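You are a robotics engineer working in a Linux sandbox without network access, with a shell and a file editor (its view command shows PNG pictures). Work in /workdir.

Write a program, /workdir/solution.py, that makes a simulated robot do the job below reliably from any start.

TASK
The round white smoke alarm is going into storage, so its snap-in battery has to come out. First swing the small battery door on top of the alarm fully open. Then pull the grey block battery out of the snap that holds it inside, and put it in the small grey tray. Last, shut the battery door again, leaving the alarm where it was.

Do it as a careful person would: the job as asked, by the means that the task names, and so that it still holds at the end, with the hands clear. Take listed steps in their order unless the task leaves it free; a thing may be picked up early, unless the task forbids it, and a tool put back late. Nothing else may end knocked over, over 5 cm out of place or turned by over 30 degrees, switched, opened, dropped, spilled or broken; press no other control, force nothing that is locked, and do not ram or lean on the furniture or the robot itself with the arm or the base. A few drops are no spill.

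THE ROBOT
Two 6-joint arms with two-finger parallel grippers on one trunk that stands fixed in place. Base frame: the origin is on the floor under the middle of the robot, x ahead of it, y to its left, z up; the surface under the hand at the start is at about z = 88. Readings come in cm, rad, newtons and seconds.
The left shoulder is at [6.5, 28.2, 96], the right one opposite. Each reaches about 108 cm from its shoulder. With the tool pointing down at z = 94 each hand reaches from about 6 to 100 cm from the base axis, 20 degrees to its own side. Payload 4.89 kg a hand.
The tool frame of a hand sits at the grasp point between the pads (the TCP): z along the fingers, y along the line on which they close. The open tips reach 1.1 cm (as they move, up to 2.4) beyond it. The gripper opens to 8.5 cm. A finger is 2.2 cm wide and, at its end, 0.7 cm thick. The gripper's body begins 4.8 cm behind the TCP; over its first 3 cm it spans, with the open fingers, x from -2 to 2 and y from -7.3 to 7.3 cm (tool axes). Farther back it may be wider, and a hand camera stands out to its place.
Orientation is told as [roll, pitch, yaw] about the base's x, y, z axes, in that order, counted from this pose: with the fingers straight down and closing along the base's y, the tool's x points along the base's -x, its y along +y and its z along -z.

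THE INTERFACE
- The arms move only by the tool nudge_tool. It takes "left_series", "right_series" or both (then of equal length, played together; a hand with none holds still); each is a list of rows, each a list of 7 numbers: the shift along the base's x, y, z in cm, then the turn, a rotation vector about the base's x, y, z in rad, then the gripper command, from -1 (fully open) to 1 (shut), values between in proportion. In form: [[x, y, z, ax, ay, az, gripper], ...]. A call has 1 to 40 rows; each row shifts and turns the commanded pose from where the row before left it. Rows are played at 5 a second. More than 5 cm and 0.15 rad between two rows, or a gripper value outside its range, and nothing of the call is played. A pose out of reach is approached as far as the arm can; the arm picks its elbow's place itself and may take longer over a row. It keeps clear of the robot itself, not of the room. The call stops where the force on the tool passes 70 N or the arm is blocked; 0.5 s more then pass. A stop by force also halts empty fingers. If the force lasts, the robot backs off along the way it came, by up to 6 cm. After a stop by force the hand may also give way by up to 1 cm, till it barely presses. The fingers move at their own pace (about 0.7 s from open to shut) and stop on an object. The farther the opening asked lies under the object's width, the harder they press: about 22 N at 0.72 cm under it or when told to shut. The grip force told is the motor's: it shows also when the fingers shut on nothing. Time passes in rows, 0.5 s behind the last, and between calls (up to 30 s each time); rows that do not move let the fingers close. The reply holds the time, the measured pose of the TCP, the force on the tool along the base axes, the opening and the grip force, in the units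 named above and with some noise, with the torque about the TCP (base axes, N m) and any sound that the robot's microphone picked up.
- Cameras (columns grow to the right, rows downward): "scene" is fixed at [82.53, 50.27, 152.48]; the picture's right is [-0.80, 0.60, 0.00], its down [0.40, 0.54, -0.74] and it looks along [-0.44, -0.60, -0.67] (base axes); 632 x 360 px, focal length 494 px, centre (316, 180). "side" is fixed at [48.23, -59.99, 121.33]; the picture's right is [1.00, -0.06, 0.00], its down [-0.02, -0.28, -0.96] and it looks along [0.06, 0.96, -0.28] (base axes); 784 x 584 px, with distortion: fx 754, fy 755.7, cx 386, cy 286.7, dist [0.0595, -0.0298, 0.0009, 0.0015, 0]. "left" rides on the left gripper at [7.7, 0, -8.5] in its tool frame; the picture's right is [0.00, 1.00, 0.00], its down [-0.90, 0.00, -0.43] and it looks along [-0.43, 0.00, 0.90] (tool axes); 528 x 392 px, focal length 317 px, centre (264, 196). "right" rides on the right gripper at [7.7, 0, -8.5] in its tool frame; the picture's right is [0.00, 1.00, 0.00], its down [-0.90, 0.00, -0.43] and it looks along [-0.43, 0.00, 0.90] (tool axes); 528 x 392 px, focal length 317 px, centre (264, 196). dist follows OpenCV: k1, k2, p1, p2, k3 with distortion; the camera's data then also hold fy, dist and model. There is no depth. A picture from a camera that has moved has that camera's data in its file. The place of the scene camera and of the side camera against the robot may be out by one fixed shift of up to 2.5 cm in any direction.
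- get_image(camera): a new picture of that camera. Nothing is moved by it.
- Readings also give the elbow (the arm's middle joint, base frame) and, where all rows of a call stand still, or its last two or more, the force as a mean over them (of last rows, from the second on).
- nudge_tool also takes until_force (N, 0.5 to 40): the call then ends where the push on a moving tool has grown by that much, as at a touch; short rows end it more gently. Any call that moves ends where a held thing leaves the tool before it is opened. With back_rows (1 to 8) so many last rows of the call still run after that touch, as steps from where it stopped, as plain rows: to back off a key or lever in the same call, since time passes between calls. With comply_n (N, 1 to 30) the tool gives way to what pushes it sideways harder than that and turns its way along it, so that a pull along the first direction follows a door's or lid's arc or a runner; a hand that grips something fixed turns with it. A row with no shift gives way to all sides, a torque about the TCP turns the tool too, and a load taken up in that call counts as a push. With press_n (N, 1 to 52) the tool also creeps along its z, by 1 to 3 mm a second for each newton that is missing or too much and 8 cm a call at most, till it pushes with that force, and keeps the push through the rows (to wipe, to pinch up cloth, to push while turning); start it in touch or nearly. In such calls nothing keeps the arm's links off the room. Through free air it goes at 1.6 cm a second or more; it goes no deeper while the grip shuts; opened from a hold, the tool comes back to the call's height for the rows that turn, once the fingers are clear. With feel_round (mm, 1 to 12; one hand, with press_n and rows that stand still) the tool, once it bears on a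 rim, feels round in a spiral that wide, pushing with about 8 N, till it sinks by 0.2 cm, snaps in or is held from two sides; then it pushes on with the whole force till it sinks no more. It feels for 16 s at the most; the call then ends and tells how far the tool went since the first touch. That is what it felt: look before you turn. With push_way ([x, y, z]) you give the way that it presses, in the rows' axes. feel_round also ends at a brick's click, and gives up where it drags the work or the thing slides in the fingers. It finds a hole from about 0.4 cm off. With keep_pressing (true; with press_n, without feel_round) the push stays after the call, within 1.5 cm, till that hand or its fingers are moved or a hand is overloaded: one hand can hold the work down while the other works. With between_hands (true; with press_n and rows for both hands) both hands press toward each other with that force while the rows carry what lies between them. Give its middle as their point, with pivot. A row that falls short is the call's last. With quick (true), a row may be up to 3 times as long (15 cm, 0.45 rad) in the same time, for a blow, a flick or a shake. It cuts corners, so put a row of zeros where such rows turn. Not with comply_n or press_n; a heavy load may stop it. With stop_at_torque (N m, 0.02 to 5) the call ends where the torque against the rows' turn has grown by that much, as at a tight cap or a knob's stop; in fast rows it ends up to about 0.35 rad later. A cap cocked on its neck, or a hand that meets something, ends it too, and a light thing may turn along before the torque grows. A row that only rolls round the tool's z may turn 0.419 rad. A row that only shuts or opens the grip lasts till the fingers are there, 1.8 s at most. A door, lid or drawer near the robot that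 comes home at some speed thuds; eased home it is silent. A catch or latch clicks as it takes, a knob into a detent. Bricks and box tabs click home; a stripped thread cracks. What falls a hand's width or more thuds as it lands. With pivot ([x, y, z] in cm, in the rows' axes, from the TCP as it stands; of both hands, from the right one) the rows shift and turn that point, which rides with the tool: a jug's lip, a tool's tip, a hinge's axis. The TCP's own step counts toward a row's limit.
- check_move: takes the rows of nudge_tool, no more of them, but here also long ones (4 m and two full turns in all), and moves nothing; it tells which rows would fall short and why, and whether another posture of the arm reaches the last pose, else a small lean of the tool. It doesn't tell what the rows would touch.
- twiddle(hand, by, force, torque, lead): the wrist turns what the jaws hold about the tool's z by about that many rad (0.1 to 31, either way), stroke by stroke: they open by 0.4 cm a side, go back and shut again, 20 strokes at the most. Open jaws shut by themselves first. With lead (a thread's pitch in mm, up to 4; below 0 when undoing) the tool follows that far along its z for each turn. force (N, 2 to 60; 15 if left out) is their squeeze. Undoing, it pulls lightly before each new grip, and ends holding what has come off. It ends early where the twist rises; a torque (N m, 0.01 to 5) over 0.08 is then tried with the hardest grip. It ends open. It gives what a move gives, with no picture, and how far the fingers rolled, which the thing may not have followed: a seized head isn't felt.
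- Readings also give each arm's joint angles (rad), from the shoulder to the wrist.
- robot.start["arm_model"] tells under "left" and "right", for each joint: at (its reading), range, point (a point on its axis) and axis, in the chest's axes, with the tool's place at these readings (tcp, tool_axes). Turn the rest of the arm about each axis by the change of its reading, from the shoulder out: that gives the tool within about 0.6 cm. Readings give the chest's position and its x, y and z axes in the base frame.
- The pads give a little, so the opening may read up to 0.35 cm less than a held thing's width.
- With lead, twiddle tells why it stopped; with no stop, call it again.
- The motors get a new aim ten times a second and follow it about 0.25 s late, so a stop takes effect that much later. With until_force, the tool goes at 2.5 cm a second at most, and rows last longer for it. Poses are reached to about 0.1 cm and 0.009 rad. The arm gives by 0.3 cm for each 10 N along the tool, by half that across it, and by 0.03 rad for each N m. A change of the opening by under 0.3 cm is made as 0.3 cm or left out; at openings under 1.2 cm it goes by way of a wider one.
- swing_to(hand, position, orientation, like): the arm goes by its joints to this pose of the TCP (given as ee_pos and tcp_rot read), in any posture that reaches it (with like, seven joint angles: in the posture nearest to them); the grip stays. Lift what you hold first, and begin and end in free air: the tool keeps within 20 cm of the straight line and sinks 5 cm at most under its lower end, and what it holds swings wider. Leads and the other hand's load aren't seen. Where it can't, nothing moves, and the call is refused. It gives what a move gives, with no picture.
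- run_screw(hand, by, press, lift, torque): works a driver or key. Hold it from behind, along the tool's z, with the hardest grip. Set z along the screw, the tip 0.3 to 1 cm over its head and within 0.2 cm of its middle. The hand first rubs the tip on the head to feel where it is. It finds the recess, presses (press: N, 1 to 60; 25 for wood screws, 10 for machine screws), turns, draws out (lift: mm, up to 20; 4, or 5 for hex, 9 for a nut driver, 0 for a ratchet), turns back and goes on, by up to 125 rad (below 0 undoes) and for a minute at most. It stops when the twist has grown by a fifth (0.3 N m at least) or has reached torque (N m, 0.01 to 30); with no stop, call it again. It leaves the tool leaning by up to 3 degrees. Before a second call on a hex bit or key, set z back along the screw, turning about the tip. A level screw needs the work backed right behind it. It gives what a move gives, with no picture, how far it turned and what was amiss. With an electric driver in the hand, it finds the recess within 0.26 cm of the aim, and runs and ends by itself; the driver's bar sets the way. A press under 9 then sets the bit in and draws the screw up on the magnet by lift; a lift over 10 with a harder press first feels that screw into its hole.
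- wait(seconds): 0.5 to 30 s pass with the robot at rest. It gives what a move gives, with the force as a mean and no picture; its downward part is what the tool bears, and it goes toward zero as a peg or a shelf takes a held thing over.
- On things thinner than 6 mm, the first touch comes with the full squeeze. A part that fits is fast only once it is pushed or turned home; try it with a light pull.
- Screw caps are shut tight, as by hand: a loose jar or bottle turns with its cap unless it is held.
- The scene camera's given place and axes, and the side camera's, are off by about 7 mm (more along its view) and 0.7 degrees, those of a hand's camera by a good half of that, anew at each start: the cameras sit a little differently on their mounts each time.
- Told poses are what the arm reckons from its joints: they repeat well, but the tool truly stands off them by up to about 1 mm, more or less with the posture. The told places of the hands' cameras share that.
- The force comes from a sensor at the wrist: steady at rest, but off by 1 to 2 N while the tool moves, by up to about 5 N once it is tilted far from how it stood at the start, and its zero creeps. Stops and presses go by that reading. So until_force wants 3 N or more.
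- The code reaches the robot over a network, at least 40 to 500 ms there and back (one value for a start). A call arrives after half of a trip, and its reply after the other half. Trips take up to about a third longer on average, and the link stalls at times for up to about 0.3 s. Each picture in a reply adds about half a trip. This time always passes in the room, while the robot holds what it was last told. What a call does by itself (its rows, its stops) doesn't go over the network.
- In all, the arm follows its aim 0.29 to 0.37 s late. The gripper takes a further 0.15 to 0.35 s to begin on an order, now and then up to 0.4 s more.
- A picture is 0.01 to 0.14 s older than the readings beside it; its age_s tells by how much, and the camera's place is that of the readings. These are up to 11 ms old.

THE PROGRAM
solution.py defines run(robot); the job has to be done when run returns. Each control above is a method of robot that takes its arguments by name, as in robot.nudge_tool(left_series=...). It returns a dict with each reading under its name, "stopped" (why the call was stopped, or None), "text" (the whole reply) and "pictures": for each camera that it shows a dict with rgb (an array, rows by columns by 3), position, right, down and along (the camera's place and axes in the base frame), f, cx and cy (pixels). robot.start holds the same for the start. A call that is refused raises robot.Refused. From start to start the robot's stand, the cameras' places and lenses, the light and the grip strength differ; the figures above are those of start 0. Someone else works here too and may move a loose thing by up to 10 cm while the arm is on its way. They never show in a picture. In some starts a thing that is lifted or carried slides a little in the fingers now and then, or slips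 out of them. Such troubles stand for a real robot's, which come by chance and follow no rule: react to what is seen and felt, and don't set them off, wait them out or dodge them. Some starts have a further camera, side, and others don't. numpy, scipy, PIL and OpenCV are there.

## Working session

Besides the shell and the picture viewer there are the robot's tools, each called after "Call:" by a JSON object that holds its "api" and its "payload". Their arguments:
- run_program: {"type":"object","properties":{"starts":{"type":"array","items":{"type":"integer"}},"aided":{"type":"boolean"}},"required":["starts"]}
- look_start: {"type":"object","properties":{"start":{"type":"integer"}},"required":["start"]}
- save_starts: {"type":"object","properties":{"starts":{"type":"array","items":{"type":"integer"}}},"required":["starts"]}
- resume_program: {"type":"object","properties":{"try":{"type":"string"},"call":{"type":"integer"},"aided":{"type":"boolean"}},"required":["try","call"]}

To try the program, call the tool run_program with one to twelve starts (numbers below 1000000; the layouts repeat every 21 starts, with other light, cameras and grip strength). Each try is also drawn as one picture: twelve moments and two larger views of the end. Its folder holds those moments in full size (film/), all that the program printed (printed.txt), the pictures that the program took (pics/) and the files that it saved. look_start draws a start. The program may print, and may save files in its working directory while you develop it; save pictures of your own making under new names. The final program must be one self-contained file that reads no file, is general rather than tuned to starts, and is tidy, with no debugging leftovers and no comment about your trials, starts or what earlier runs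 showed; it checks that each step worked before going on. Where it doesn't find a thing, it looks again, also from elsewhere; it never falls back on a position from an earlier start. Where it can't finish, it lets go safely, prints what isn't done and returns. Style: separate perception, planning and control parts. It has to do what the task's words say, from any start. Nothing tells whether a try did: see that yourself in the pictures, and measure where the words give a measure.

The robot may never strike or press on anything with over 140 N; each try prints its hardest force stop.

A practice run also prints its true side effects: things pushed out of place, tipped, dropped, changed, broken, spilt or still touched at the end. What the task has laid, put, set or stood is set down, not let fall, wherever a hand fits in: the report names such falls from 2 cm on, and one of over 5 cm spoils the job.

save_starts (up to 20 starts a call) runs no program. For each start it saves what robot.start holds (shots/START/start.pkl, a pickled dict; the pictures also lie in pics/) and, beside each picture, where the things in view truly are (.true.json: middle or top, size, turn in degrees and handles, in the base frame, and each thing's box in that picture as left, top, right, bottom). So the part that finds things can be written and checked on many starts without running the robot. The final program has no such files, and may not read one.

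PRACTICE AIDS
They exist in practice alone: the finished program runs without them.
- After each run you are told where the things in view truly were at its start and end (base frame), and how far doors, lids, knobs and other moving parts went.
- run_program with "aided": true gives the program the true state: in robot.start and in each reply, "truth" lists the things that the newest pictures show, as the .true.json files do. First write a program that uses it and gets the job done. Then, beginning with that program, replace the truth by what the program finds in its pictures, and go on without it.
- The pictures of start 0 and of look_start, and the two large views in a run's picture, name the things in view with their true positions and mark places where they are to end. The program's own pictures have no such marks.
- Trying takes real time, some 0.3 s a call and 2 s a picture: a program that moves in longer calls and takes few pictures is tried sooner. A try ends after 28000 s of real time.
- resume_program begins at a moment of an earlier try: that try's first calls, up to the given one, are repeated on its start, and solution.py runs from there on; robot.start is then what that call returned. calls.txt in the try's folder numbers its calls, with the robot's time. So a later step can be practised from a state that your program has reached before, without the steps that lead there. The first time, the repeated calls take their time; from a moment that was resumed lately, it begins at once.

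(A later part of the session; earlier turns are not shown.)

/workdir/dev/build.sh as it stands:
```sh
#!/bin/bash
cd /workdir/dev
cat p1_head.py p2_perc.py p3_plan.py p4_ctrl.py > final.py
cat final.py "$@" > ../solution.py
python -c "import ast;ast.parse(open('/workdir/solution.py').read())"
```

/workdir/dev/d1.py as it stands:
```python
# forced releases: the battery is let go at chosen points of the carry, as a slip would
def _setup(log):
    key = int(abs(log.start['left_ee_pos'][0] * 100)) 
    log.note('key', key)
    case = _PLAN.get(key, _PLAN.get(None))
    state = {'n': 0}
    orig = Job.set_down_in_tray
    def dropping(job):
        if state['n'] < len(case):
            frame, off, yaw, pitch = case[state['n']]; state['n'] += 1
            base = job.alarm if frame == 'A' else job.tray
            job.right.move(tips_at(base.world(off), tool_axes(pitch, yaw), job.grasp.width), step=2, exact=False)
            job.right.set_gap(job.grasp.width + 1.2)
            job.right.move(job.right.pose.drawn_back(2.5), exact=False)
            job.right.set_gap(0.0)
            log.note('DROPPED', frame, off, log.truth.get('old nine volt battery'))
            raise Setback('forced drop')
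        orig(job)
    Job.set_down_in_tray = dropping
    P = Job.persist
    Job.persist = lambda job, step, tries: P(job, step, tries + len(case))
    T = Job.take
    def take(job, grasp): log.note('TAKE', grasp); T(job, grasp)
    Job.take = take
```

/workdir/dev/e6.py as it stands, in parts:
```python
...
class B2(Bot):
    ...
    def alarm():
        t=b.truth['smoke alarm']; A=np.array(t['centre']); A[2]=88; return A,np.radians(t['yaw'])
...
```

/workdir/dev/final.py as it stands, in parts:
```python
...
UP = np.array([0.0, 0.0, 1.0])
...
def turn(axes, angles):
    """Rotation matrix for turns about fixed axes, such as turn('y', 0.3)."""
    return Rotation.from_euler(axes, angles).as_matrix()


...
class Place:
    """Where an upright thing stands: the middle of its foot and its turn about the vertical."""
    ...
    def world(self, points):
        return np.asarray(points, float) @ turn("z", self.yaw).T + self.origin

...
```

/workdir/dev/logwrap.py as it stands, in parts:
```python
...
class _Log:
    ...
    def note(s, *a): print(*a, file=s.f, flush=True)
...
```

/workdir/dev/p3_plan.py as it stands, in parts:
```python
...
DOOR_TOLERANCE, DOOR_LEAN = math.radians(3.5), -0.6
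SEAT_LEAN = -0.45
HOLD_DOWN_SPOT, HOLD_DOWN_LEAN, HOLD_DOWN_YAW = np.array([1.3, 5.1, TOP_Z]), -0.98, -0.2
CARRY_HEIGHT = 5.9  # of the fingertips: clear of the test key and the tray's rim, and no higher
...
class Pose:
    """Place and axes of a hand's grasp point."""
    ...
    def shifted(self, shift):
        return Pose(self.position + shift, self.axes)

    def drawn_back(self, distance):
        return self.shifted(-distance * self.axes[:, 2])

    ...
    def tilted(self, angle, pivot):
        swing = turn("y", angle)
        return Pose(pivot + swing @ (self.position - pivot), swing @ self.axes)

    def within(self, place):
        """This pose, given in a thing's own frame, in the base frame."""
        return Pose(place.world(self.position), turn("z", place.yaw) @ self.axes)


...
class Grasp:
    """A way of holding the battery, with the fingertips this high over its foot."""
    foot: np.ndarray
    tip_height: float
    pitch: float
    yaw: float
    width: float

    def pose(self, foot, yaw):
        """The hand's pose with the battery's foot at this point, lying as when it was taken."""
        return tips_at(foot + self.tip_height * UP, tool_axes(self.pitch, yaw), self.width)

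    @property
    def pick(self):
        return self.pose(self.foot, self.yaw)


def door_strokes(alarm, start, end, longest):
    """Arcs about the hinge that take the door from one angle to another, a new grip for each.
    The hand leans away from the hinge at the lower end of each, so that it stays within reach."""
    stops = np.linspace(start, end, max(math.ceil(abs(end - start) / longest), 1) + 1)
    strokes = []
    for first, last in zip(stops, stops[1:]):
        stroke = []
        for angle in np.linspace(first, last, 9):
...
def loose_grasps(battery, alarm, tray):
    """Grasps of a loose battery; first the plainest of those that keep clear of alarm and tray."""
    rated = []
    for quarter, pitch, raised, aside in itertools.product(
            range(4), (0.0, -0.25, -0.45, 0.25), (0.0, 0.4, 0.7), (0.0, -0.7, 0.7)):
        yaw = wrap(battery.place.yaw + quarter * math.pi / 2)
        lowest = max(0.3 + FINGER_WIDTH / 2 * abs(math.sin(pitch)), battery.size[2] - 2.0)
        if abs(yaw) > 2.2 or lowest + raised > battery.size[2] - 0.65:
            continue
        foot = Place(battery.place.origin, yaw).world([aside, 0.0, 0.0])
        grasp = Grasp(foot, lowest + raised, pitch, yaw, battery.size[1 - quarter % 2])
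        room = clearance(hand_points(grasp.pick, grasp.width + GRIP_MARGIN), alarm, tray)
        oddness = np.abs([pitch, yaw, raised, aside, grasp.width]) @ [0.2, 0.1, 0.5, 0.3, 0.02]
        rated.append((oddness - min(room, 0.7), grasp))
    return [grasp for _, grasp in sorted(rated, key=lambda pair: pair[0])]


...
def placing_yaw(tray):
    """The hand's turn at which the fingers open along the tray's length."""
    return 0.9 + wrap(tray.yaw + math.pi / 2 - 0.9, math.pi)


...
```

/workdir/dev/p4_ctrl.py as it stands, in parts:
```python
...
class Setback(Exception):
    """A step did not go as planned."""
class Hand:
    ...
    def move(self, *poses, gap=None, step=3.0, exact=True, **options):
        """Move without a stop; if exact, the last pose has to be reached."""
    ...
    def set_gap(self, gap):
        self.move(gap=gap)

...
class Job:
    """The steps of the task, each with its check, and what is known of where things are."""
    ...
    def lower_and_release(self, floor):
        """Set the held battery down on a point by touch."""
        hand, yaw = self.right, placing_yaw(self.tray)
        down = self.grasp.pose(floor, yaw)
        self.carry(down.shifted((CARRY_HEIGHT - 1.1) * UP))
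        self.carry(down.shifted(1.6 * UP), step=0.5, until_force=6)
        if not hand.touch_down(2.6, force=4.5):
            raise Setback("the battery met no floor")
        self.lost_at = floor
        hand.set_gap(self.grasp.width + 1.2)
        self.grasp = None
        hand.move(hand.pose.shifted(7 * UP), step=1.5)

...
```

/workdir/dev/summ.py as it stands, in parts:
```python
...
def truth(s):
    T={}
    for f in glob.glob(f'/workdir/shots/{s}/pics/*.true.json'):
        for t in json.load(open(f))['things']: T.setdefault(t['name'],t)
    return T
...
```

Call:
{"api": "run_program", "payload": {"starts": [1201,3302,5403,77004,420005,900006]}}

```text
start 1201: the program ran to its end; ended at 256 s after 125 calls; force stops 0; side effects: none; picture: runs/023_start1201/film.png
truly, at the start (base frame, cm): smoke alarm battery door middle [74.9, 7.0, 92.8], turned to -0.0 degrees (shut 0.0, open 120.0); smoke alarm middle [73.0, 7.0, 90.5], turned 0.0 degrees; screw tray middle [67.0, -11.0, 89.5], turned 0.0 degrees; vise jaw middle [54.5, 52.0, 97.0], slid to 0.0 (shut 0.0, open 6.6); vise handle middle [43.5, 52.0, 97.9], turned to 0.0 degrees (shut 0.0, open 2970.0); voltage tester power key middle [77.5, 25.7, 91.1], slid to -0.0 (shut 0.0, open 0.4); smoke alarm test key middle [71.8, 3.6, 91.6], slid to -0.0 (shut 0.0, open 0.4); voltage tester middle [80.7, 26.3, 89.3], turned -80.0 degrees; laser measure clear key middle [78.3, 39.7, 91.3], slid to -0.0 (shut 0.0, open 0.4); laser measure measure key middle [80.6, 39.2, 91.3], slid to -0.0 (shut 0.0, open 0.4)
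truly, at the end (base frame, cm): smoke alarm battery door middle [74.9, 6.8, 92.8], turned to -0.0 degrees (shut 0.0, open 120.0); smoke alarm middle [73.0, 6.8, 90.5], turned 0.0 degrees; old nine volt battery middle [66.9, -10.8, 89.2], turned 90.0 degrees; screw tray middle [67.0, -11.0, 89.5], turned 0.0 degrees; vise handle middle [43.5, 52.0, 97.9], turned to 0.0 degrees (shut 0.0, open 2970.0); vise jaw middle [54.5, 52.0, 97.0], slid to 0.0 (shut 0.0, open 6.6); voltage tester power key middle [77.5, 25.7, 91.1], slid to -0.0 (shut 0.0, open 0.4); laser measure clear key middle [78.3, 39.7, 91.3], slid to -0.0 (shut 0.0, open 0.4); cross head screwdriver middle [73.0, -38.0, 89.4], turned 3.0 degrees; laser measure measure key middle [80.6, 39.2, 91.3], slid to -0.0 (shut 0.0, open 0.4); driver direction switch middle [86.8, -30.7, 104.9], slid to 0.0 (shut 0.0, open 0.8); voltage tester middle [80.7, 26.3, 89.3], turned -80.0 degrees; cordless driver middle [86.9, -32.8, 101.7], turned 170.0 degrees; laser measure middle [82.0, 39.0, 89.4], turned -100.0 degrees; smoke alarm test key middle [71.7, 3.4, 91.6], slid to -0.0 (shut 0.0, open 0.4)
truly, parts that move: smoke alarm battery door turns from 0 (shut) to 120 (open) degrees: -0 at the start, -0 to 120 on the way, -0 at the end; vise jaw slides from 0 (shut) to 66 (open) mm: 0 at the start, 0 to 0 on the way, 0 at the end; vise handle turns from 0 (shut) to 2970 (open) degrees: 0 at the start, 0 to 0 on the way, 0 at the end; voltage tester power key slides from 0 (shut) to 4 (open) mm: -0 at the start, -0 to -0 on the way, -0 at the end; smoke alarm test key slides from 0 (shut) to 4 (open) mm: -0 at the start, -0 to -0 on the way, -0 at the end; laser measure clear key slides from 0 (shut) to 4 (open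) mm: -0 at the start, -0 to -0 on the way, -0 at the end; laser measure measure key slides from 0 (shut) to 4 (open) mm: -0 at the start, -0 to -0 on the way, -0 at the end; driver direction switch slides from 0 (shut) to 8 (open) mm: 0 at the start, 0 to 0 on the way, 0 at the end
Done: the battery is in the tray and the door is shut.

start 3302: the program ran to its end; ended at 251 s after 125 calls; force stops 0; side effects: none; picture: runs/023_start3302/film.png
truly, at the start (base frame, cm): smoke alarm battery door middle [69.9, 7.0, 92.8], turned to -0.0 degrees (shut 0.0, open 120.0); smoke alarm middle [68.0, 7.0, 90.5], turned 0.0 degrees; screw tray middle [62.0, -11.0, 89.5], turned 0.0 degrees; vise jaw middle [49.5, 52.0, 97.0], slid to 0.0 (shut 0.0, open 6.6); vise handle middle [38.5, 52.0, 97.9], turned to 0.0 degrees (shut 0.0, open 2970.0); voltage tester power key middle [72.5, 25.7, 91.1], slid to -0.0 (shut 0.0, open 0.4); voltage tester middle [75.7, 26.3, 89.3], turned -80.0 degrees; laser measure clear key middle [73.3, 39.7, 91.3], slid to -0.0 (shut 0.0, open 0.4); laser measure measure key middle [75.6, 39.2, 91.3], slid to -0.0 (shut 0.0, open 0.4); smoke alarm test key middle [66.8, 3.6, 91.6], slid to -0.0 (shut 0.0, open 0.4); laser measure middle [77.0, 39.0, 89.4], turned -100.0 degrees; cross head screwdriver middle [68.0, -38.0, 89.4], turned 3.0 degrees; driver direction switch middle [81.8, -30.7, 104.9], slid to 0.0 (shut 0.0, open 0.8); driver clutch middle [81.5, -35.0, 111.9], turned to 120.0 degrees (shut 0.0, open 120.0); cordless driver middle [81.9, -32.8, 101.7], turned 170.0 degrees
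truly, at the end (base frame, cm): smoke alarm battery door middle [70.2, 7.3, 92.8], turned to -0.0 degrees (shut 0.0, open 120.0); smoke alarm middle [68.3, 7.3, 90.5], turned 1.0 degrees; old nine volt battery middle [61.9, -10.5, 89.2], turned 90.0 degrees; screw tray middle [62.0, -11.0, 89.5], turned 0.0 degrees; vise jaw middle [49.5, 52.0, 97.0], slid to 0.0 (shut 0.0, open 6.6); vise handle middle [38.5, 52.0, 97.9], turned to 0.0 degrees (shut 0.0, open 2970.0); driver clutch middle [81.5, -35.0, 111.9], turned to 120.0 degrees (shut 0.0, open 120.0); voltage tester power key middle [72.5, 25.7, 91.1], slid to -0.0 (shut 0.0, open 0.4); laser measure clear key middle [73.3, 39.7, 91.3], slid to -0.0 (shut 0.0, open 0.4); driver direction switch middle [81.8, -30.7, 104.9], slid to 0.0 (shut 0.0, open 0.8); cross head screwdriver middle [68.0, -38.0, 89.4], turned 3.0 degrees; cordless driver middle [81.9, -32.8, 101.7], turned 170.0 degrees; laser measure measure key middle [75.6, 39.2, 91.3], slid to -0.0 (shut 0.0, open 0.4); driver trigger middle [81.8, -33.2, 103.1], slid to -0.0 (shut 0.0, open 0.8); voltage tester middle [75.7, 26.3, 89.3], turned -80.0 degrees; driver chuck middle [80.0, -43.1, 107.9], turned to 0.0 degrees (shut 0.0, open 360.0)
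truly, parts that move: smoke alarm battery door turns from 0 (shut) to 120 (open) degrees: -0 at the start, -0 to 120 on the way, -0 at the end; vise jaw slides from 0 (shut) to 66 (open) mm: 0 at the start, 0 to 0 on the way, 0 at the end; vise handle turns from 0 (shut) to 2970 (open) degrees: 0 at the start, 0 to 0 on the way, 0 at the end; voltage tester power key slides from 0 (shut) to 4 (open) mm: -0 at the start, -0 to -0 on the way, -0 at the end; laser measure clear key slides from 0 (shut) to 4 (open) mm: -0 at the start, -0 to -0 on the way, -0 at the end; laser measure measure key slides from 0 (shut) to 4 (open) mm: -0 at the start, -0 to -0 on the way, -0 at the end; smoke alarm test key slides from 0 (shut) to 4 (open) mm: -0 at the start, -0 to -0 on the way, -0 at the end; driver direction switch slides from 0 (shut) to 8 (open) mm: 0 at the start, 0 to 0 on the way, 0 at the end
Done: the battery is in the tray and the door is shut.

start 5403: the program ran to its end; ended at 255 s after 124 calls; force stops 0; side effects: none; picture: runs/023_start5403/film.png
truly, at the start (base frame, cm): smoke alarm battery door middle [64.9, 7.0, 92.8], turned to -0.0 degrees (shut 0.0, open 120.0); smoke alarm middle [63.0, 7.0, 90.5], turned 0.0 degrees; old nine volt battery middle [65.4, 7.0, 92.1], turned 0.0 degrees; screw tray middle [57.0, -11.0, 89.5], turned 0.0 degrees; smoke alarm test key middle [61.8, 3.6, 91.6], slid to -0.0 (shut 0.0, open 0.4); vise jaw middle [44.5, 52.0, 97.0], slid to 0.0 (shut 0.0, open 6.6); voltage tester power key middle [67.5, 25.7, 91.1], slid to -0.0 (shut 0.0, open 0.4); voltage tester middle [70.7, 26.3, 89.3], turned -80.0 degrees; laser measure clear key middle [68.3, 39.7, 91.3], slid to -0.0 (shut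 0.0, open 0.4); vise handle middle [33.5, 52.0, 97.9], turned to 0.0 degrees (shut 0.0, open 2970.0); laser measure measure key middle [70.6, 39.2, 91.3], slid to -0.0 (shut 0.0, open 0.4); cordless driver middle [76.9, -32.8, 101.7], turned 170.0 degrees; cross head screwdriver middle [63.0, -38.0, 89.4], turned 3.0 degrees; laser measure middle [72.0, 39.0, 89.4], turned -100.0 degrees
truly, at the end (base frame, cm): smoke alarm battery door middle [65.1, 7.1, 92.8], turned to -0.0 degrees (shut 0.0, open 120.0); smoke alarm middle [63.2, 7.1, 90.5], turned -1.0 degrees; old nine volt battery middle [57.1, -10.6, 89.2], turned 90.0 degrees; screw tray middle [57.0, -11.0, 89.5], turned 0.0 degrees; vise jaw middle [44.5, 52.0, 97.0], slid to 0.0 (shut 0.0, open 6.6); driver direction switch middle [76.8, -30.7, 104.9], slid to 0.0 (shut 0.0, open 0.8); vise handle middle [33.5, 52.0, 97.9], turned to 0.0 degrees (shut 0.0, open 2970.0); voltage tester power key middle [67.5, 25.7, 91.1], slid to -0.0 (shut 0.0, open 0.4); cordless driver middle [76.9, -32.8, 101.7], turned 170.0 degrees; laser measure clear key middle [68.3, 39.7, 91.3], slid to -0.0 (shut 0.0, open 0.4); driver trigger middle [76.8, -33.2, 103.1], slid to -0.0 (shut 0.0, open 0.8); cross head screwdriver middle [63.0, -38.0, 89.4], turned 3.0 degrees; laser measure measure key middle [70.6, 39.2, 91.3], slid to -0.0 (shut 0.0, open 0.4); voltage tester middle [70.7, 26.3, 89.3], turned -80.0 degrees; laser measure middle [72.0, 39.0, 89.4], turned -100.0 degrees; smoke alarm test key middle [61.9, 3.8, 91.6], slid to -0.0 (shut 0.0, open 0.4)
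truly, parts that move: smoke alarm battery door turns from 0 (shut) to 120 (open) degrees: -0 at the start, -0 to 120 on the way, -0 at the end; smoke alarm test key slides from 0 (shut) to 4 (open) mm: -0 at the start, -0 to -0 on the way, -0 at the end; vise jaw slides from 0 (shut) to 66 (open) mm: 0 at the start, 0 to 0 on the way, 0 at the end; voltage tester power key slides from 0 (shut) to 4 (open) mm: -0 at the start, -0 to -0 on the way, -0 at the end; laser measure clear key slides from 0 (shut) to 4 (open) mm: -0 at the start, -0 to -0 on the way, -0 at the end; vise handle turns from 0 (shut) to 2970 (open) degrees: 0 at the start, 0 to 0 on the way, 0 at the end; laser measure measure key slides from 0 (shut) to 4 (open) mm: -0 at the start, -0 to -0 on the way, -0 at the end; stud finder power key slides from 0 (shut) to 4 (open) mm: -0 at the start, -0 to -0 on the way, -0 at the end
Done: the battery is in the tray and the door is shut.

start 77004: the program ran to its end; ended at 323 s after 152 calls; force stops 0; side effects: none; picture: runs/023_start77004/film.png
truly, at the start (base frame, cm): smoke alarm battery door middle [69.9, 7.0, 92.8], turned to -0.0 degrees (shut 0.0, open 120.0); smoke alarm middle [68.0, 7.0, 90.5], turned 0.0 degrees; old nine volt battery middle [70.4, 7.0, 92.1], turned 0.0 degrees; screw tray middle [62.0, -11.0, 89.5], turned 0.0 degrees; vise jaw middle [49.5, 52.0, 97.0], slid to 0.0 (shut 0.0, open 6.6); voltage tester power key middle [72.5, 25.7, 91.1], slid to -0.0 (shut 0.0, open 0.4); laser measure clear key middle [73.3, 39.7, 91.3], slid to -0.0 (shut 0.0, open 0.4); vise handle middle [38.5, 52.0, 97.9], turned to 0.0 degrees (shut 0.0, open 2970.0); laser measure measure key middle [75.6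, 39.2, 91.3], slid to -0.0 (shut 0.0, open 0.4); voltage tester middle [75.7, 26.3, 89.3], turned -80.0 degrees; laser measure middle [77.0, 39.0, 89.4], turned -100.0 degrees; smoke alarm test key middle [66.8, 3.6, 91.6], slid to -0.0 (shut 0.0, open 0.4); plinth block middle [75.0, 58.0, 92.0], turned 85.0 degrees; new nine volt battery middle [90.0, 32.0, 88.8], turned 20.0 degrees
truly, at the end (base frame, cm): smoke alarm battery door middle [69.8, 7.0, 92.8], turned to -0.0 degrees (shut 0.0, open 120.0); smoke alarm middle [67.9, 7.1, 90.5], turned -1.0 degrees; old nine volt battery middle [62.0, -10.9, 90.7], turned 0.0 degrees; screw tray middle [62.0, -11.0, 89.5], turned 0.0 degrees; vise jaw middle [49.5, 52.0, 97.0], slid to 0.0 (shut 0.0, open 6.6); vise handle middle [38.5, 52.0, 97.9], turned to 0.0 degrees (shut 0.0, open 2970.0); driver clutch middle [81.5, -35.0, 111.9], turned to 120.0 degrees (shut 0.0, open 120.0); voltage tester power key middle [72.5, 25.7, 91.1], slid to -0.0 (shut 0.0, open 0.4); laser measure clear key middle [73.3, 39.7, 91.3], slid to -0.0 (shut 0.0, open 0.4); driver direction switch middle [81.8, -30.7, 104.9], slid to 0.0 (shut 0.0, open 0.8); cross head screwdriver middle [68.0, -38.0, 89.4], turned 3.0 degrees; cordless driver middle [81.9, -32.8, 101.7], turned 170.0 degrees; laser measure measure key middle [75.6, 39.2, 91.3], slid to -0.0 (shut 0.0, open 0.4); voltage tester middle [75.7, 26.3, 89.3], turned -80.0 degrees; laser measure middle [77.0, 39.0, 89.4], turned -100.0 degrees; smoke alarm test key middle [66.7, 3.7, 91.6], slid to -0.0 (shut 0.0, open 0.4)
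truly, parts that move: smoke alarm battery door turns from 0 (shut) to 120 (open) degrees: -0 at the start, -0 to 120 on the way, -0 at the end; vise jaw slides from 0 (shut) to 66 (open) mm: 0 at the start, 0 to 0 on the way, 0 at the end; voltage tester power key slides from 0 (shut) to 4 (open) mm: -0 at the start, -0 to -0 on the way, -0 at the end; laser measure clear key slides from 0 (shut) to 4 (open) mm: -0 at the start, -0 to -0 on the way, -0 at the end; vise handle turns from 0 (shut) to 2970 (open) degrees: 0 at the start, 0 to 0 on the way, 0 at the end; laser measure measure key slides from 0 (shut) to 4 (open) mm: -0 at the start, -0 to -0 on the way, -0 at the end; smoke alarm test key slides from 0 (shut) to 4 (open) mm: -0 at the start, -0 to -0 on the way, -0 at the end; driver clutch turns from 0 (shut) to 120 (open) degrees: 120 at the start, 120 to 120 on the way, 120 at the end
Setback: the right hand was stopped: stopped in row 7 (right hand): the held thing left the tool; the commanded pose is now the measured one.
Done: the battery is in the tray and the door is shut.

start 420005: the program ran to its end; ended at 256 s after 125 calls; force stops 0; side effects: none; picture: runs/023_start420005/film.png
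truly, at the start (base frame, cm): smoke alarm battery door middle [69.9, 7.0, 92.8], turned to -0.0 degrees (shut 0.0, open 120.0); smoke alarm middle [68.0, 7.0, 90.5], turned 0.0 degrees; screw tray middle [62.0, -11.0, 89.5], turned 0.0 degrees; vise jaw middle [49.5, 52.0, 97.0], slid to 0.0 (shut 0.0, open 6.6); vise handle middle [38.5, 52.0, 97.9], turned to 0.0 degrees (shut 0.0, open 2970.0); voltage tester power key middle [72.5, 25.7, 91.1], slid to -0.0 (shut 0.0, open 0.4); laser measure clear key middle [73.3, 39.7, 91.3], slid to -0.0 (shut 0.0, open 0.4); smoke alarm test key middle [66.8, 3.6, 91.6], slid to -0.0 (shut 0.0, open 0.4); laser measure measure key middle [75.6, 39.2, 91.3], slid to -0.0 (shut 0.0, open 0.4); voltage tester middle [75.7, 26.3, 89.3], turned -80.0 degrees; driver direction switch middle [81.8, -30.7, 104.9], slid to 0.0 (shut 0.0, open 0.8); driver clutch middle [81.5, -35.0, 111.9], turned to 120.0 degrees (shut 0.0, open 120.0); cordless driver middle [81.9, -32.8, 101.7], turned 170.0 degrees; laser measure middle [77.0, 39.0, 89.4], turned -100.0 degrees; cross head screwdriver middle [68.0, -38.0, 89.4], turned 3.0 degrees; driver trigger middle [81.8, -33.2, 103.1], slid to -0.0 (shut 0.0, open 0.8)
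truly, at the end (base frame, cm): smoke alarm battery door middle [69.9, 7.0, 92.8], turned to -0.0 degrees (shut 0.0, open 120.0); smoke alarm middle [68.0, 7.0, 90.5], turned 0.0 degrees; old nine volt battery middle [62.0, -10.9, 89.2], turned 91.0 degrees; screw tray middle [62.0, -11.0, 89.5], turned 0.0 degrees; vise jaw middle [49.5, 52.0, 97.0], slid to 0.0 (shut 0.0, open 6.6); vise handle middle [38.5, 52.0, 97.9], turned to 0.0 degrees (shut 0.0, open 2970.0); driver clutch middle [81.5, -35.0, 111.9], turned to 120.0 degrees (shut 0.0, open 120.0); voltage tester power key middle [72.5, 25.7, 91.1], slid to -0.0 (shut 0.0, open 0.4); laser measure clear key middle [73.3, 39.7, 91.3], slid to -0.0 (shut 0.0, open 0.4); driver direction switch middle [81.8, -30.7, 104.9], slid to 0.0 (shut 0.0, open 0.8); cross head screwdriver middle [68.0, -38.0, 89.4], turned 3.0 degrees; cordless driver middle [81.9, -32.8, 101.7], turned 170.0 degrees; laser measure measure key middle [75.6, 39.2, 91.3], slid to -0.0 (shut 0.0, open 0.4); driver trigger middle [81.8, -33.2, 103.1], slid to -0.0 (shut 0.0, open 0.8); voltage tester middle [75.7, 26.3, 89.3], turned -80.0 degrees; driver chuck middle [80.0, -43.1, 107.9], turned to 0.0 degrees (shut 0.0, open 360.0)
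truly, parts that move: smoke alarm battery door turns from 0 (shut) to 120 (open) degrees: -0 at the start, -0 to 120 on the way, -0 at the end; vise jaw slides from 0 (shut) to 66 (open) mm: 0 at the start, 0 to 0 on the way, 0 at the end; vise handle turns from 0 (shut) to 2970 (open) degrees: 0 at the start, 0 to 0 on the way, 0 at the end; voltage tester power key slides from 0 (shut) to 4 (open) mm: -0 at the start, -0 to -0 on the way, -0 at the end; laser measure clear key slides from 0 (shut) to 4 (open) mm: -0 at the start, -0 to -0 on the way, -0 at the end; smoke alarm test key slides from 0 (shut) to 4 (open) mm: -0 at the start, -0 to -0 on the way, -0 at the end; laser measure measure key slides from 0 (shut) to 4 (open) mm: -0 at the start, -0 to -0 on the way, -0 at the end; driver direction switch slides from 0 (shut) to 8 (open) mm: 0 at the start, 0 to 0 on the way, 0 at the end
Done: the battery is in the tray and the door is shut.

start 900006: the program ran to its end; ended at 284 s after 139 calls; force stops 0; side effects: none; picture: runs/023_start900006/film.png
truly, at the start (base frame, cm): smoke alarm battery door middle [64.9, 7.0, 92.8], turned to -0.0 degrees (shut 0.0, open 120.0); smoke alarm middle [63.0, 7.0, 90.5], turned 0.0 degrees; screw tray middle [57.0, -11.0, 89.5], turned 0.0 degrees; driver clutch middle [76.5, -35.0, 111.9], turned to 120.0 degrees (shut 0.0, open 120.0); driver direction switch middle [76.8, -30.7, 104.9], slid to 0.0 (shut 0.0, open 0.8); cordless driver middle [76.9, -32.8, 101.7], turned 170.0 degrees; driver trigger middle [76.8, -33.2, 103.1], slid to -0.0 (shut 0.0, open 0.8); cross head screwdriver middle [63.0, -38.0, 89.4], turned 3.0 degrees; voltage tester power key middle [67.5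, 25.7, 91.1], slid to -0.0 (shut 0.0, open 0.4); voltage tester middle [70.7, 26.3, 89.3], turned -80.0 degrees; laser measure clear key middle [68.3, 39.7, 91.3], slid to -0.0 (shut 0.0, open 0.4); battery pack middle [77.0, -32.0, 90.3], turned 170.0 degrees; laser measure measure key middle [70.6, 39.2, 91.3], slid to -0.0 (shut 0.0, open 0.4); smoke alarm test key middle [61.8, 3.6, 91.6], slid to -0.0 (shut 0.0, open 0.4); laser measure middle [72.0, 39.0, 89.4], turned -100.0 degrees; vise jaw middle [44.5, 52.0, 97.0], slid to 0.0 (shut 0.0, open 6.6)
truly, at the end (base frame, cm): smoke alarm battery door middle [65.1, 6.8, 92.8], turned to -0.0 degrees (shut 0.0, open 120.0); smoke alarm middle [63.2, 6.8, 90.5], turned 1.0 degrees; old nine volt battery middle [56.9, -10.8, 89.2], turned 90.0 degrees; screw tray middle [57.0, -11.0, 89.5], turned 0.0 degrees; vise jaw middle [44.5, 52.0, 97.0], slid to 0.0 (shut 0.0, open 6.6); driver clutch middle [76.5, -35.0, 111.9], turned to 120.0 degrees (shut 0.0, open 120.0); driver direction switch middle [76.8, -30.7, 104.9], slid to 0.0 (shut 0.0, open 0.8); vise handle middle [33.5, 52.0, 97.9], turned to 0.0 degrees (shut 0.0, open 2970.0); voltage tester power key middle [67.5, 25.7, 91.1], slid to -0.0 (shut 0.0, open 0.4); cordless driver middle [76.9, -32.8, 101.7], turned 170.0 degrees; laser measure clear key middle [68.3, 39.7, 91.3], slid to -0.0 (shut 0.0, open 0.4); driver trigger middle [76.8, -33.2, 103.1], slid to -0.0 (shut 0.0, open 0.8); cross head screwdriver middle [63.0, -38.0, 89.4], turned 3.0 degrees; laser measure measure key middle [70.6, 39.2, 91.3], slid to -0.0 (shut 0.0, open 0.4); voltage tester middle [70.7, 26.3, 89.3], turned -80.0 degrees; laser measure middle [72.0, 39.0, 89.4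], turned -100.0 degrees
truly, parts that move: smoke alarm battery door turns from 0 (shut) to 120 (open) degrees: -0 at the start, -0 to 120 on the way, -0 at the end; driver clutch turns from 0 (shut) to 120 (open) degrees: 120 at the start, 120 to 120 on the way, 120 at the end; driver direction switch slides from 0 (shut) to 8 (open) mm: 0 at the start, 0 to 0 on the way, 0 at the end; driver trigger slides from 0 (shut) to 8 (open) mm: -0 at the start, -0 to -0 on the way, -0 at the end; voltage tester power key slides from 0 (shut) to 4 (open) mm: -0 at the start, -0 to -0 on the way, -0 at the end; laser measure clear key slides from 0 (shut) to 4 (open) mm: -0 at the start, -0 to -0 on the way, -0 at the end; laser measure measure key slides from 0 (shut) to 4 (open) mm: -0 at the start, -0 to -0 on the way, -0 at the end; smoke alarm test key slides from 0 (shut) to 4 (open) mm: -0 at the start, -0 to -0 on the way, -0 at the end
Done: the battery is in the tray and the door is shut.
```

```bash
cd /workdir/runs; grep -c "leant\|hardest" 023_*/log.txt; f=023_start77004/log.txt; n=$(grep -n "left the tool" $f | head -1 | cut -d: -f1); sed -n "$((n-2)),$((n+48))p" $f | sed 's/ r=\[[^]]*\]//' | cut -c1-150; echo; grep -v "^[0-9]* t=" 023_start900006/log.txt | cut -c1-90 | tr '\n' ';' | sed 's/  */ /g' | cut -c1-4200
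```

```text
023_start1201/log.txt:0
023_start3302/log.txt:0
023_start420005/log.txt:0
023_start5403/log.txt:0
023_start77004/log.txt:0
023_start900006/log.txt:0
75 t=156.9 left p=[49.99, 32.04, 119.97] F=[-0.2, -1.0, -0.2] gap=8.51 gf=0.1   
76 t=159.3 right p=[66.52, 7.1, 96.16] F=[1.3, 0.2, -0.4] gap=4.61 gf=34.1   
77 t=161.4 right p=[64.16, 1.57, 96.2] F=[1.1, 0.1, 0.2] gap=0.16 gf=1.8   stopped in row 7 (right hand): the held thing left the tool; the commanded 
78 t=162.8 left p=[50.0, 32.04, 119.96] F=[0.2, -0.7, -0.2] gap=8.51 gf=0.0   
79 t=164.0 right p=[64.15, 1.56, 96.19] F=[1.4, 0.1, 0.1] gap=0.0 gf=28.8   
80 t=166.3 right p=[63.61, 2.04, 102.01] F=[1.0, -1.0, -0.1] gap=0.0 gf=28.4   
81 t=169.9 right p=[48.03, -21.9, 119.96] F=[0.6, 0.2, 0.3] gap=8.51 gf=0.0   
82 t=172.7 right p=[62.4, -11.07, 107.57] F=[0.1, -1.6, -0.3] gap=8.51 gf=0.0   
83 PIC right
    spot_tray 0.99 P([ 61.97 -11.04  88.26],0.1)
    battery_by_outline 0.57 B(P([56.46 -7.97 88.56],-3.7),(1.7, 2.6, 4.6))
84 t=176.2 right p=[66.78, 7.1, 104.82] F=[0.6, -1.0, -0.5] gap=8.51 gf=0.1   
85 PIC right
    spot_alarm 0.81 P([68.02  7.08 88.26],0.0)
    fit_alarm P([68.07  7.05 88.29],-0.4)
86 t=180.1 right p=[62.94, -0.84, 105.44] F=[0.4, -0.7, 0.1] gap=8.51 gf=0.2   
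87 PIC right
88 t=184.8 right p=[62.92, 3.98, 105.42] F=[0.2, -1.4, 0.1] gap=8.51 gf=0.0   
89 PIC right
90 t=187.8 right p=[61.46, 1.53, 105.43] F=[0.2, -0.5, 0.0] gap=8.51 gf=0.0   
91 PIC right
    battery_by_print None
    battery_by_outline 0.72 B(P([65.26 -0.9  88.26],70.6),(1.7, 2.6, 4.6))
92 t=197.5 right p=[64.85, -1.78, 100.7] F=[0.8, -0.3, 0.2] gap=8.51 gf=0.1   
93 PIC right
94 t=202.2 right p=[64.86, 0.01, 100.73] F=[0.6, -0.9, -0.4] gap=8.51 gf=0.0   
95 PIC right
96 t=205.2 right p=[64.3, -0.84, 100.68] F=[0.4, -0.2, 0.2] gap=8.51 gf=0.0   
97 PIC right
    battery_by_print None
    battery_by_outline 0.69 B(P([65.21 -0.89 88.26],71.9),(1.7, 2.6, 4.6))
98 CHECK every row is in reach
99 t=211.6 right p=[65.15, -0.81, 102.11] F=[1.1, -0.6, -0.1] gap=8.51 gf=0.0   
100 t=213.2 right p=[65.21, -0.89, 98.17] F=[0.8, -0.4, 0.8] gap=4.19 gf=0.0   
101 t=216.7 right p=[65.22, -0.87, 93.08] F=[1.1, -0.9, 0.7] gap=4.19 gf=0.0   
102 t=218.3 right p=[65.24, -0.91, 93.08] F=[0.4, -0.3, 0.6] gap=2.88 gf=0.0   
103 t=220.1 right p=[65.24, -0.9, 93.09] F=[-0.1, -0.5, 0.4] gap=2.59 gf=34.7   
104 t=222.9 right p=[65.21, -0.9, 98.26] F=[0.6, -0.6, -1.0] gap=2.59 gf=35.0   
105 t=225.0 right p=[62.0, -3.82, 98.02] F=[1.4, -0.9, -0.7] gap=2.59 gf=34.5   
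106 PIC right
    spot_tray 0.89 P([ 61.96 -10.87  88.26],0.0)
107 t=227.3 right p=[61.92, -10.87, 98.3] F=[0.3, -0.6, -0.4] gap=2.59 gf=34.8   
108 t=229.9 right p=[61.98, -10.91, 95.04] F=[0.6, -1.1, -0.1] gap=2.59 gf=34.5   
109 t=234.2 right p=[62.02, -10.89, 93.49] F=[1.2, -1.4, 1.1] gap=2.59 gf=35.0   stopped in row 18 (right hand): the force on the tool changed by as m
110 t=235.8 right p=[62.02, -10.89, 93.49] F=[1.0, -1.2, 0.8] gap=3.81 gf=0.1   
111 t=238.0 right p=[61.97, -10.9, 100.48] F=[0.6, -0.2, 0.1] gap=3.81 gf=0.1   
112 t=241.6 right p=[62.48, -10.91, 107.57] F=[0.4, -0.9, 0.0] gap=8.51 gf=0.1   
113 PIC right
    spot_tray 0.98 P([ 62.02 -10.98  88.26],0.0)
    battery_by_outline 0.85 B(P([ 62.07 -10.81  88.56],87.5),(1.7, 2.6, 4.6))
114 t=245.3 right p=[47.96, -22.01, 119.97] F=[0.8, -0.4, -0.3] gap=8.51 gf=0.2   

4 PIC scene; spot_alarm 0.72 P([63.2 6. 88. ],0.0);6 PIC left; spot_alarm 0.61 P([62.3 6.9 88. ],0.0);8 PIC left; spot_alarm 0.7 P([62.45 6.9 88. ],0.0); fit_alarm P([62.68 6.9 87.41],0.1);10 PIC left; spot_alarm 0.62 P([62.71 6.57 88. ],0.0); fit_alarm P([62.98 6.88 87.29],0.2);12 PIC left; spot_alarm 0.74 P([62.71 7.41 88. ],0.0); fit_alarm P([62.9 7.06 87.34],0.2);14 PIC left; spot_alarm 0.6 P([62.31 6.81 88. ],0.0); fit_alarm P([63.05 6.91 87.35],0.3); combine_views P([63. 6.99 87.92],0.2) [ 0.07 0.45 -0.4 ] 0.04;16 PIC left; spot_alarm 0.81 P([63. 6.84 87.92],0.0); fit_alarm P([63.04 6.94 87.92],0.2);18 PIC left; spot_alarm 0.64 P([62.89 6.94 87.92],0.0); fit_alarm P([62.99 6.98 87.96],0.2); measure_door 1.0;20 PIC left; spot_alarm 0.69 P([63. 6.99 87.92],0.0); fit_alarm P([63.02 6.99 87.94],0.2);21 CHECK every row is in reach;41 PIC left; spot_alarm 0.82 P([63.34 6.69 87.92],0.0); fit_alarm P([63.38 6.8 87.91],1.0);43 PIC left; spot_alarm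 0.66 P([63.23 6.82 87.92],0.0); fit_alarm P([63.33 6.85 87.92],0.7); measure_door 113.0;45 PIC left; spot_alarm 0.69 P([63.33 6.85 87.92],0.0); fit_alarm P([63.37 6.87 87.95],1.0);46 CHECK every row is in reach;56 PIC left; spot_alarm 0.82 P([63.39 6.72 87.92],0.0); fit_alarm P([63.5 6.82 87.91],1.6);58 PIC left; spot_alarm 0.64 P([63.35 6.83 87.92],0.0); fit_alarm P([63.45 6.86 87.93],1.4); measure_door 117.0;63 PIC right; spot_alarm 0.71 P([62.86 7.16 87.92],0.0); fit_alarm P([62.9 7.18 88.24],1.2);65 PIC right; spot_alarm 0.7 P([63.24 7.35 87.92],0.0); fit_alarm P([63.29 7.43 88.05],1.3);67 PIC right; spot_alarm 0.66 P([62.89 6.63 87.92],0.0); fit_alarm P([62.91 6.62 87.9 ],1.1);69 PIC right; spot_alarm 0.67 P([62.9 7.06 87.92],0.0); fit_alarm P([62.97 7.17 87.91],1.0); combine_views P([63.44 6.86 88.16],1.1) [-0.33 0.48 0.19] 0.12;72 PIC scene; spot_tray 0.87 P([ 57.33 -12.35 88. ],1.1);74 PIC right; spot_tray 0.99 P([ 56.97 -11.05 88. ],-0.1);76 PIC right; spot_tray 0.99 P([ 56.97 -10.98 88.16],0.0);78 PIC right; spot_alarm 0.67 P([63.44 6.86 88.16],0.0); fit_alarm P([63.44 6.86 88.19],1.2);93 PIC right; spot_tray 0.99 P([ 56.91 -10.98 88.16],-0.1);100 PIC right; spot_tray 0.99 P([ 56.91 -10.98 88.16],0.5); battery_by_outline 0.95 B(P([ 56.86 -10.79 88.46],-90.0),(2.6, 4.6, 1.7));105 PIC left; spot_alarm 0.83 P([63.47 6.87 88.16],0.0); fit_alarm P([63.5 6.75 87.92],1.2);107 PIC left; spot_alarm 0.66 P([63.5 6.76 87.92],0.0); fit_alarm P([63.48 6.81 87.94],1.1); measure_door 117.0;109 PIC left; spot_alarm 0.69 P([63.48 6.81 87.92],0.0); fit_alarm P([63.49 6.81 87.95],0.9);110 CHECK every row is in reach;130 PIC left; spot_alarm 0.67 P([63.21 6.66 87.92],0.0); fit_alarm P([63.29 6.76 87.95],1.1);136 PIC left; spot_alarm 0.82 P([63.31 6.61 87.92],0.0); fit_alarm P([63.28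 6.69 87.91],1.3);138 PIC left; spot_alarm 0.65 P([63.13 6.7 87.92],0.0); fit_alarm P([63.25 6.74 87.93],1.2); measure_door 0.0;
```

View /workdir/runs/023_start77004/film.png

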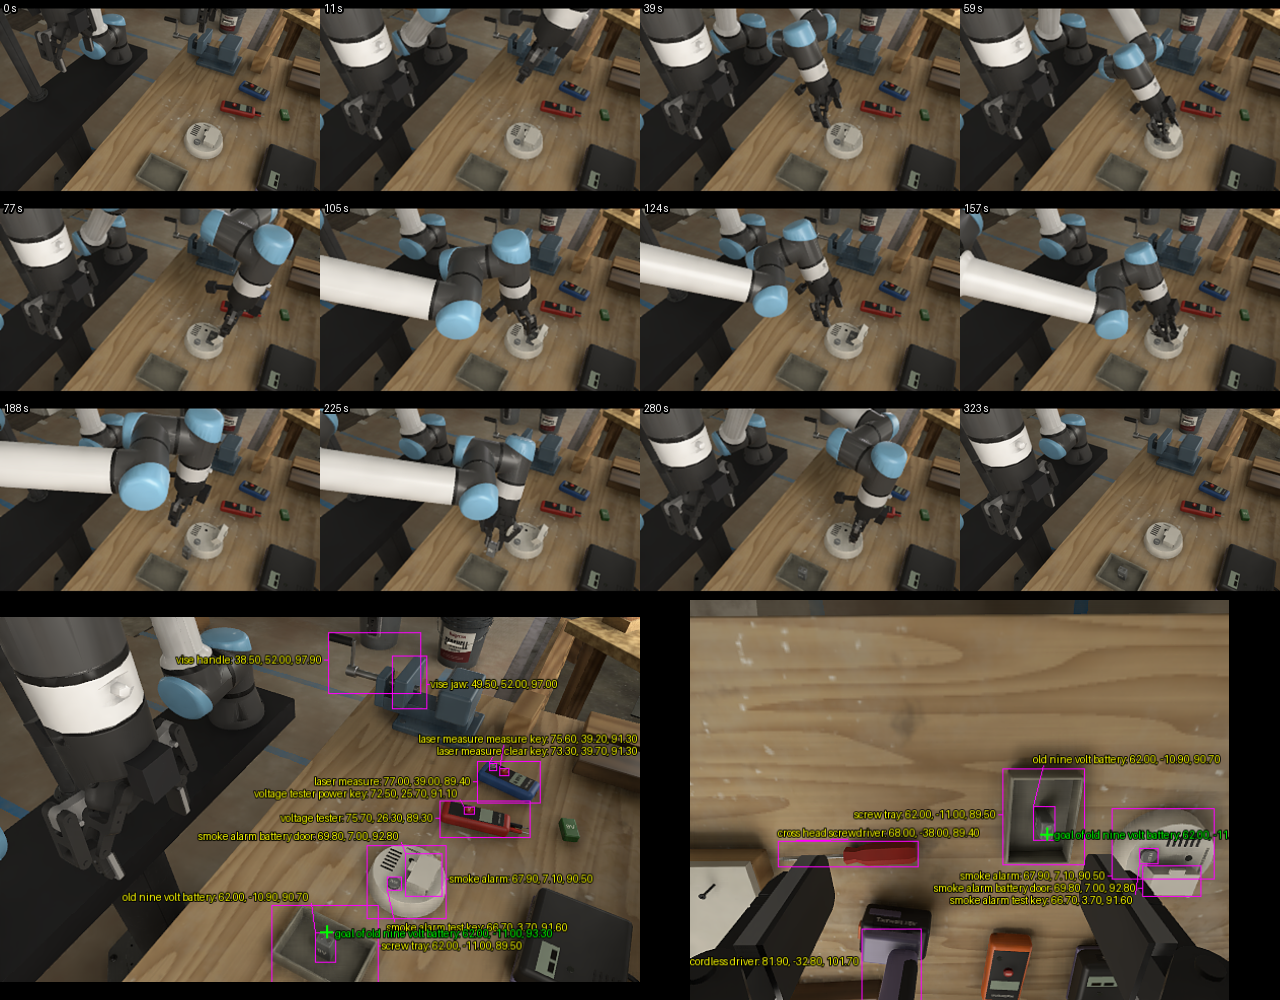

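```bash
cd /workdir/dev; cp p3_plan.py p3_v3.py; cp p4_ctrl.py p4_v3.py; python - <<'E'
def sub(f,pairs):
    s=open(f).read()
    for a,b in pairs:
        assert s.count(a)==1,(f,a,s.count(a))
        s=s.replace(a,b)
    open(f,'w').write(s)
sub('p3_plan.py',[
('SEAT_LEAN = -0.45\n','SEAT_LEAN, LAYING_LEAN = -0.45, 0.75\n'),
('''    width: float

''','''    width: float
    on_end: bool = False

'''),
('''    @property
    def pick(self):
        return self.pose(self.foot, self.yaw)
''','''    @property
    def pick(self):
        return self.pose(self.foot, self.yaw)

    def placing(self, floor, yaw):
        """The hand's pose that sets the battery down on a point. If it was taken standing on end,
        it is leant over so that it comes to lie."""
        if not self.on_end:
            return self.pose(floor, yaw)
        foot = np.array([-2.5, 0.0, 0.8])
        return self.pose(foot, 0.0).tilted(LAYING_LEAN - self.pitch, foot).within(Place(floor, yaw))
'''),
('''        grasp = Grasp(foot, lowest + raised, pitch, yaw, battery.size[1 - quarter % 2])
''','''        grasp = Grasp(foot, lowest + raised, pitch, yaw, battery.size[1 - quarter % 2],
                      on_end=battery.size[2] == max(battery.size))
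'''),
])
sub('p4_ctrl.py',[('''        hand, yaw = self.right, placing_yaw(self.tray)
        down = self.grasp.pose(floor, yaw)
''','''        hand = self.right
        down = self.grasp.placing(floor, placing_yaw(self.tray))
''')])
E
cat > u1.py <<'E'

# the battery is stood on end on the bench and the program is told that it has lost it
def _setup(log):
    key = int(abs(log.start['left_ee_pos'][0] * 100)); log.note('key', key)
    case = _PLAN.get(key, [])
    state = {'n': 0}
    orig = Job.set_down_in_tray
    def dropping(job):
        if state['n'] < len(case):
            off, yaw, roll = case[state['n']]; state['n'] += 1
            g = job.grasp; foot = job.alarm.world(off)
            p = g.pose(foot, yaw); mid = foot + 0.85 * UP
            S = turn('z', yaw) @ turn('x', roll) @ turn('z', -yaw)
            p = Pose(mid + S @ (p.position - mid), S @ p.axes)
            job.right.move(job.right.pose.shifted(4 * UP), p.shifted(8 * UP), p.shifted(2.6 * UP), step=2, exact=False)
            job.right.set_gap(8.5)
            job.right.move(job.right.pose.drawn_back(6), exact=False)
            job.right.set_gap(0.0)
            log.note('DROPPED', off, log.truth.get('old nine volt battery'))
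            raise Setback('forced drop')
        orig(job)
    Job.set_down_in_tray = dropping
    T = Job.take
    def take(job, grasp): log.note('TAKE', grasp); T(job, grasp)
    Job.take = take
_PLAN = {}
E
cat > plan1.py <<'E'
_PLAN = {4991: [('A',[-1.0,-2.0,5.9],0.3,-0.3),('A',[-3.4,-9,5.9],0.9,0.1)], None: []}
E
./build.sh logwrap.py d1.py plan1.py; awk 'length>100' final.py
```

```text
(no output)
```

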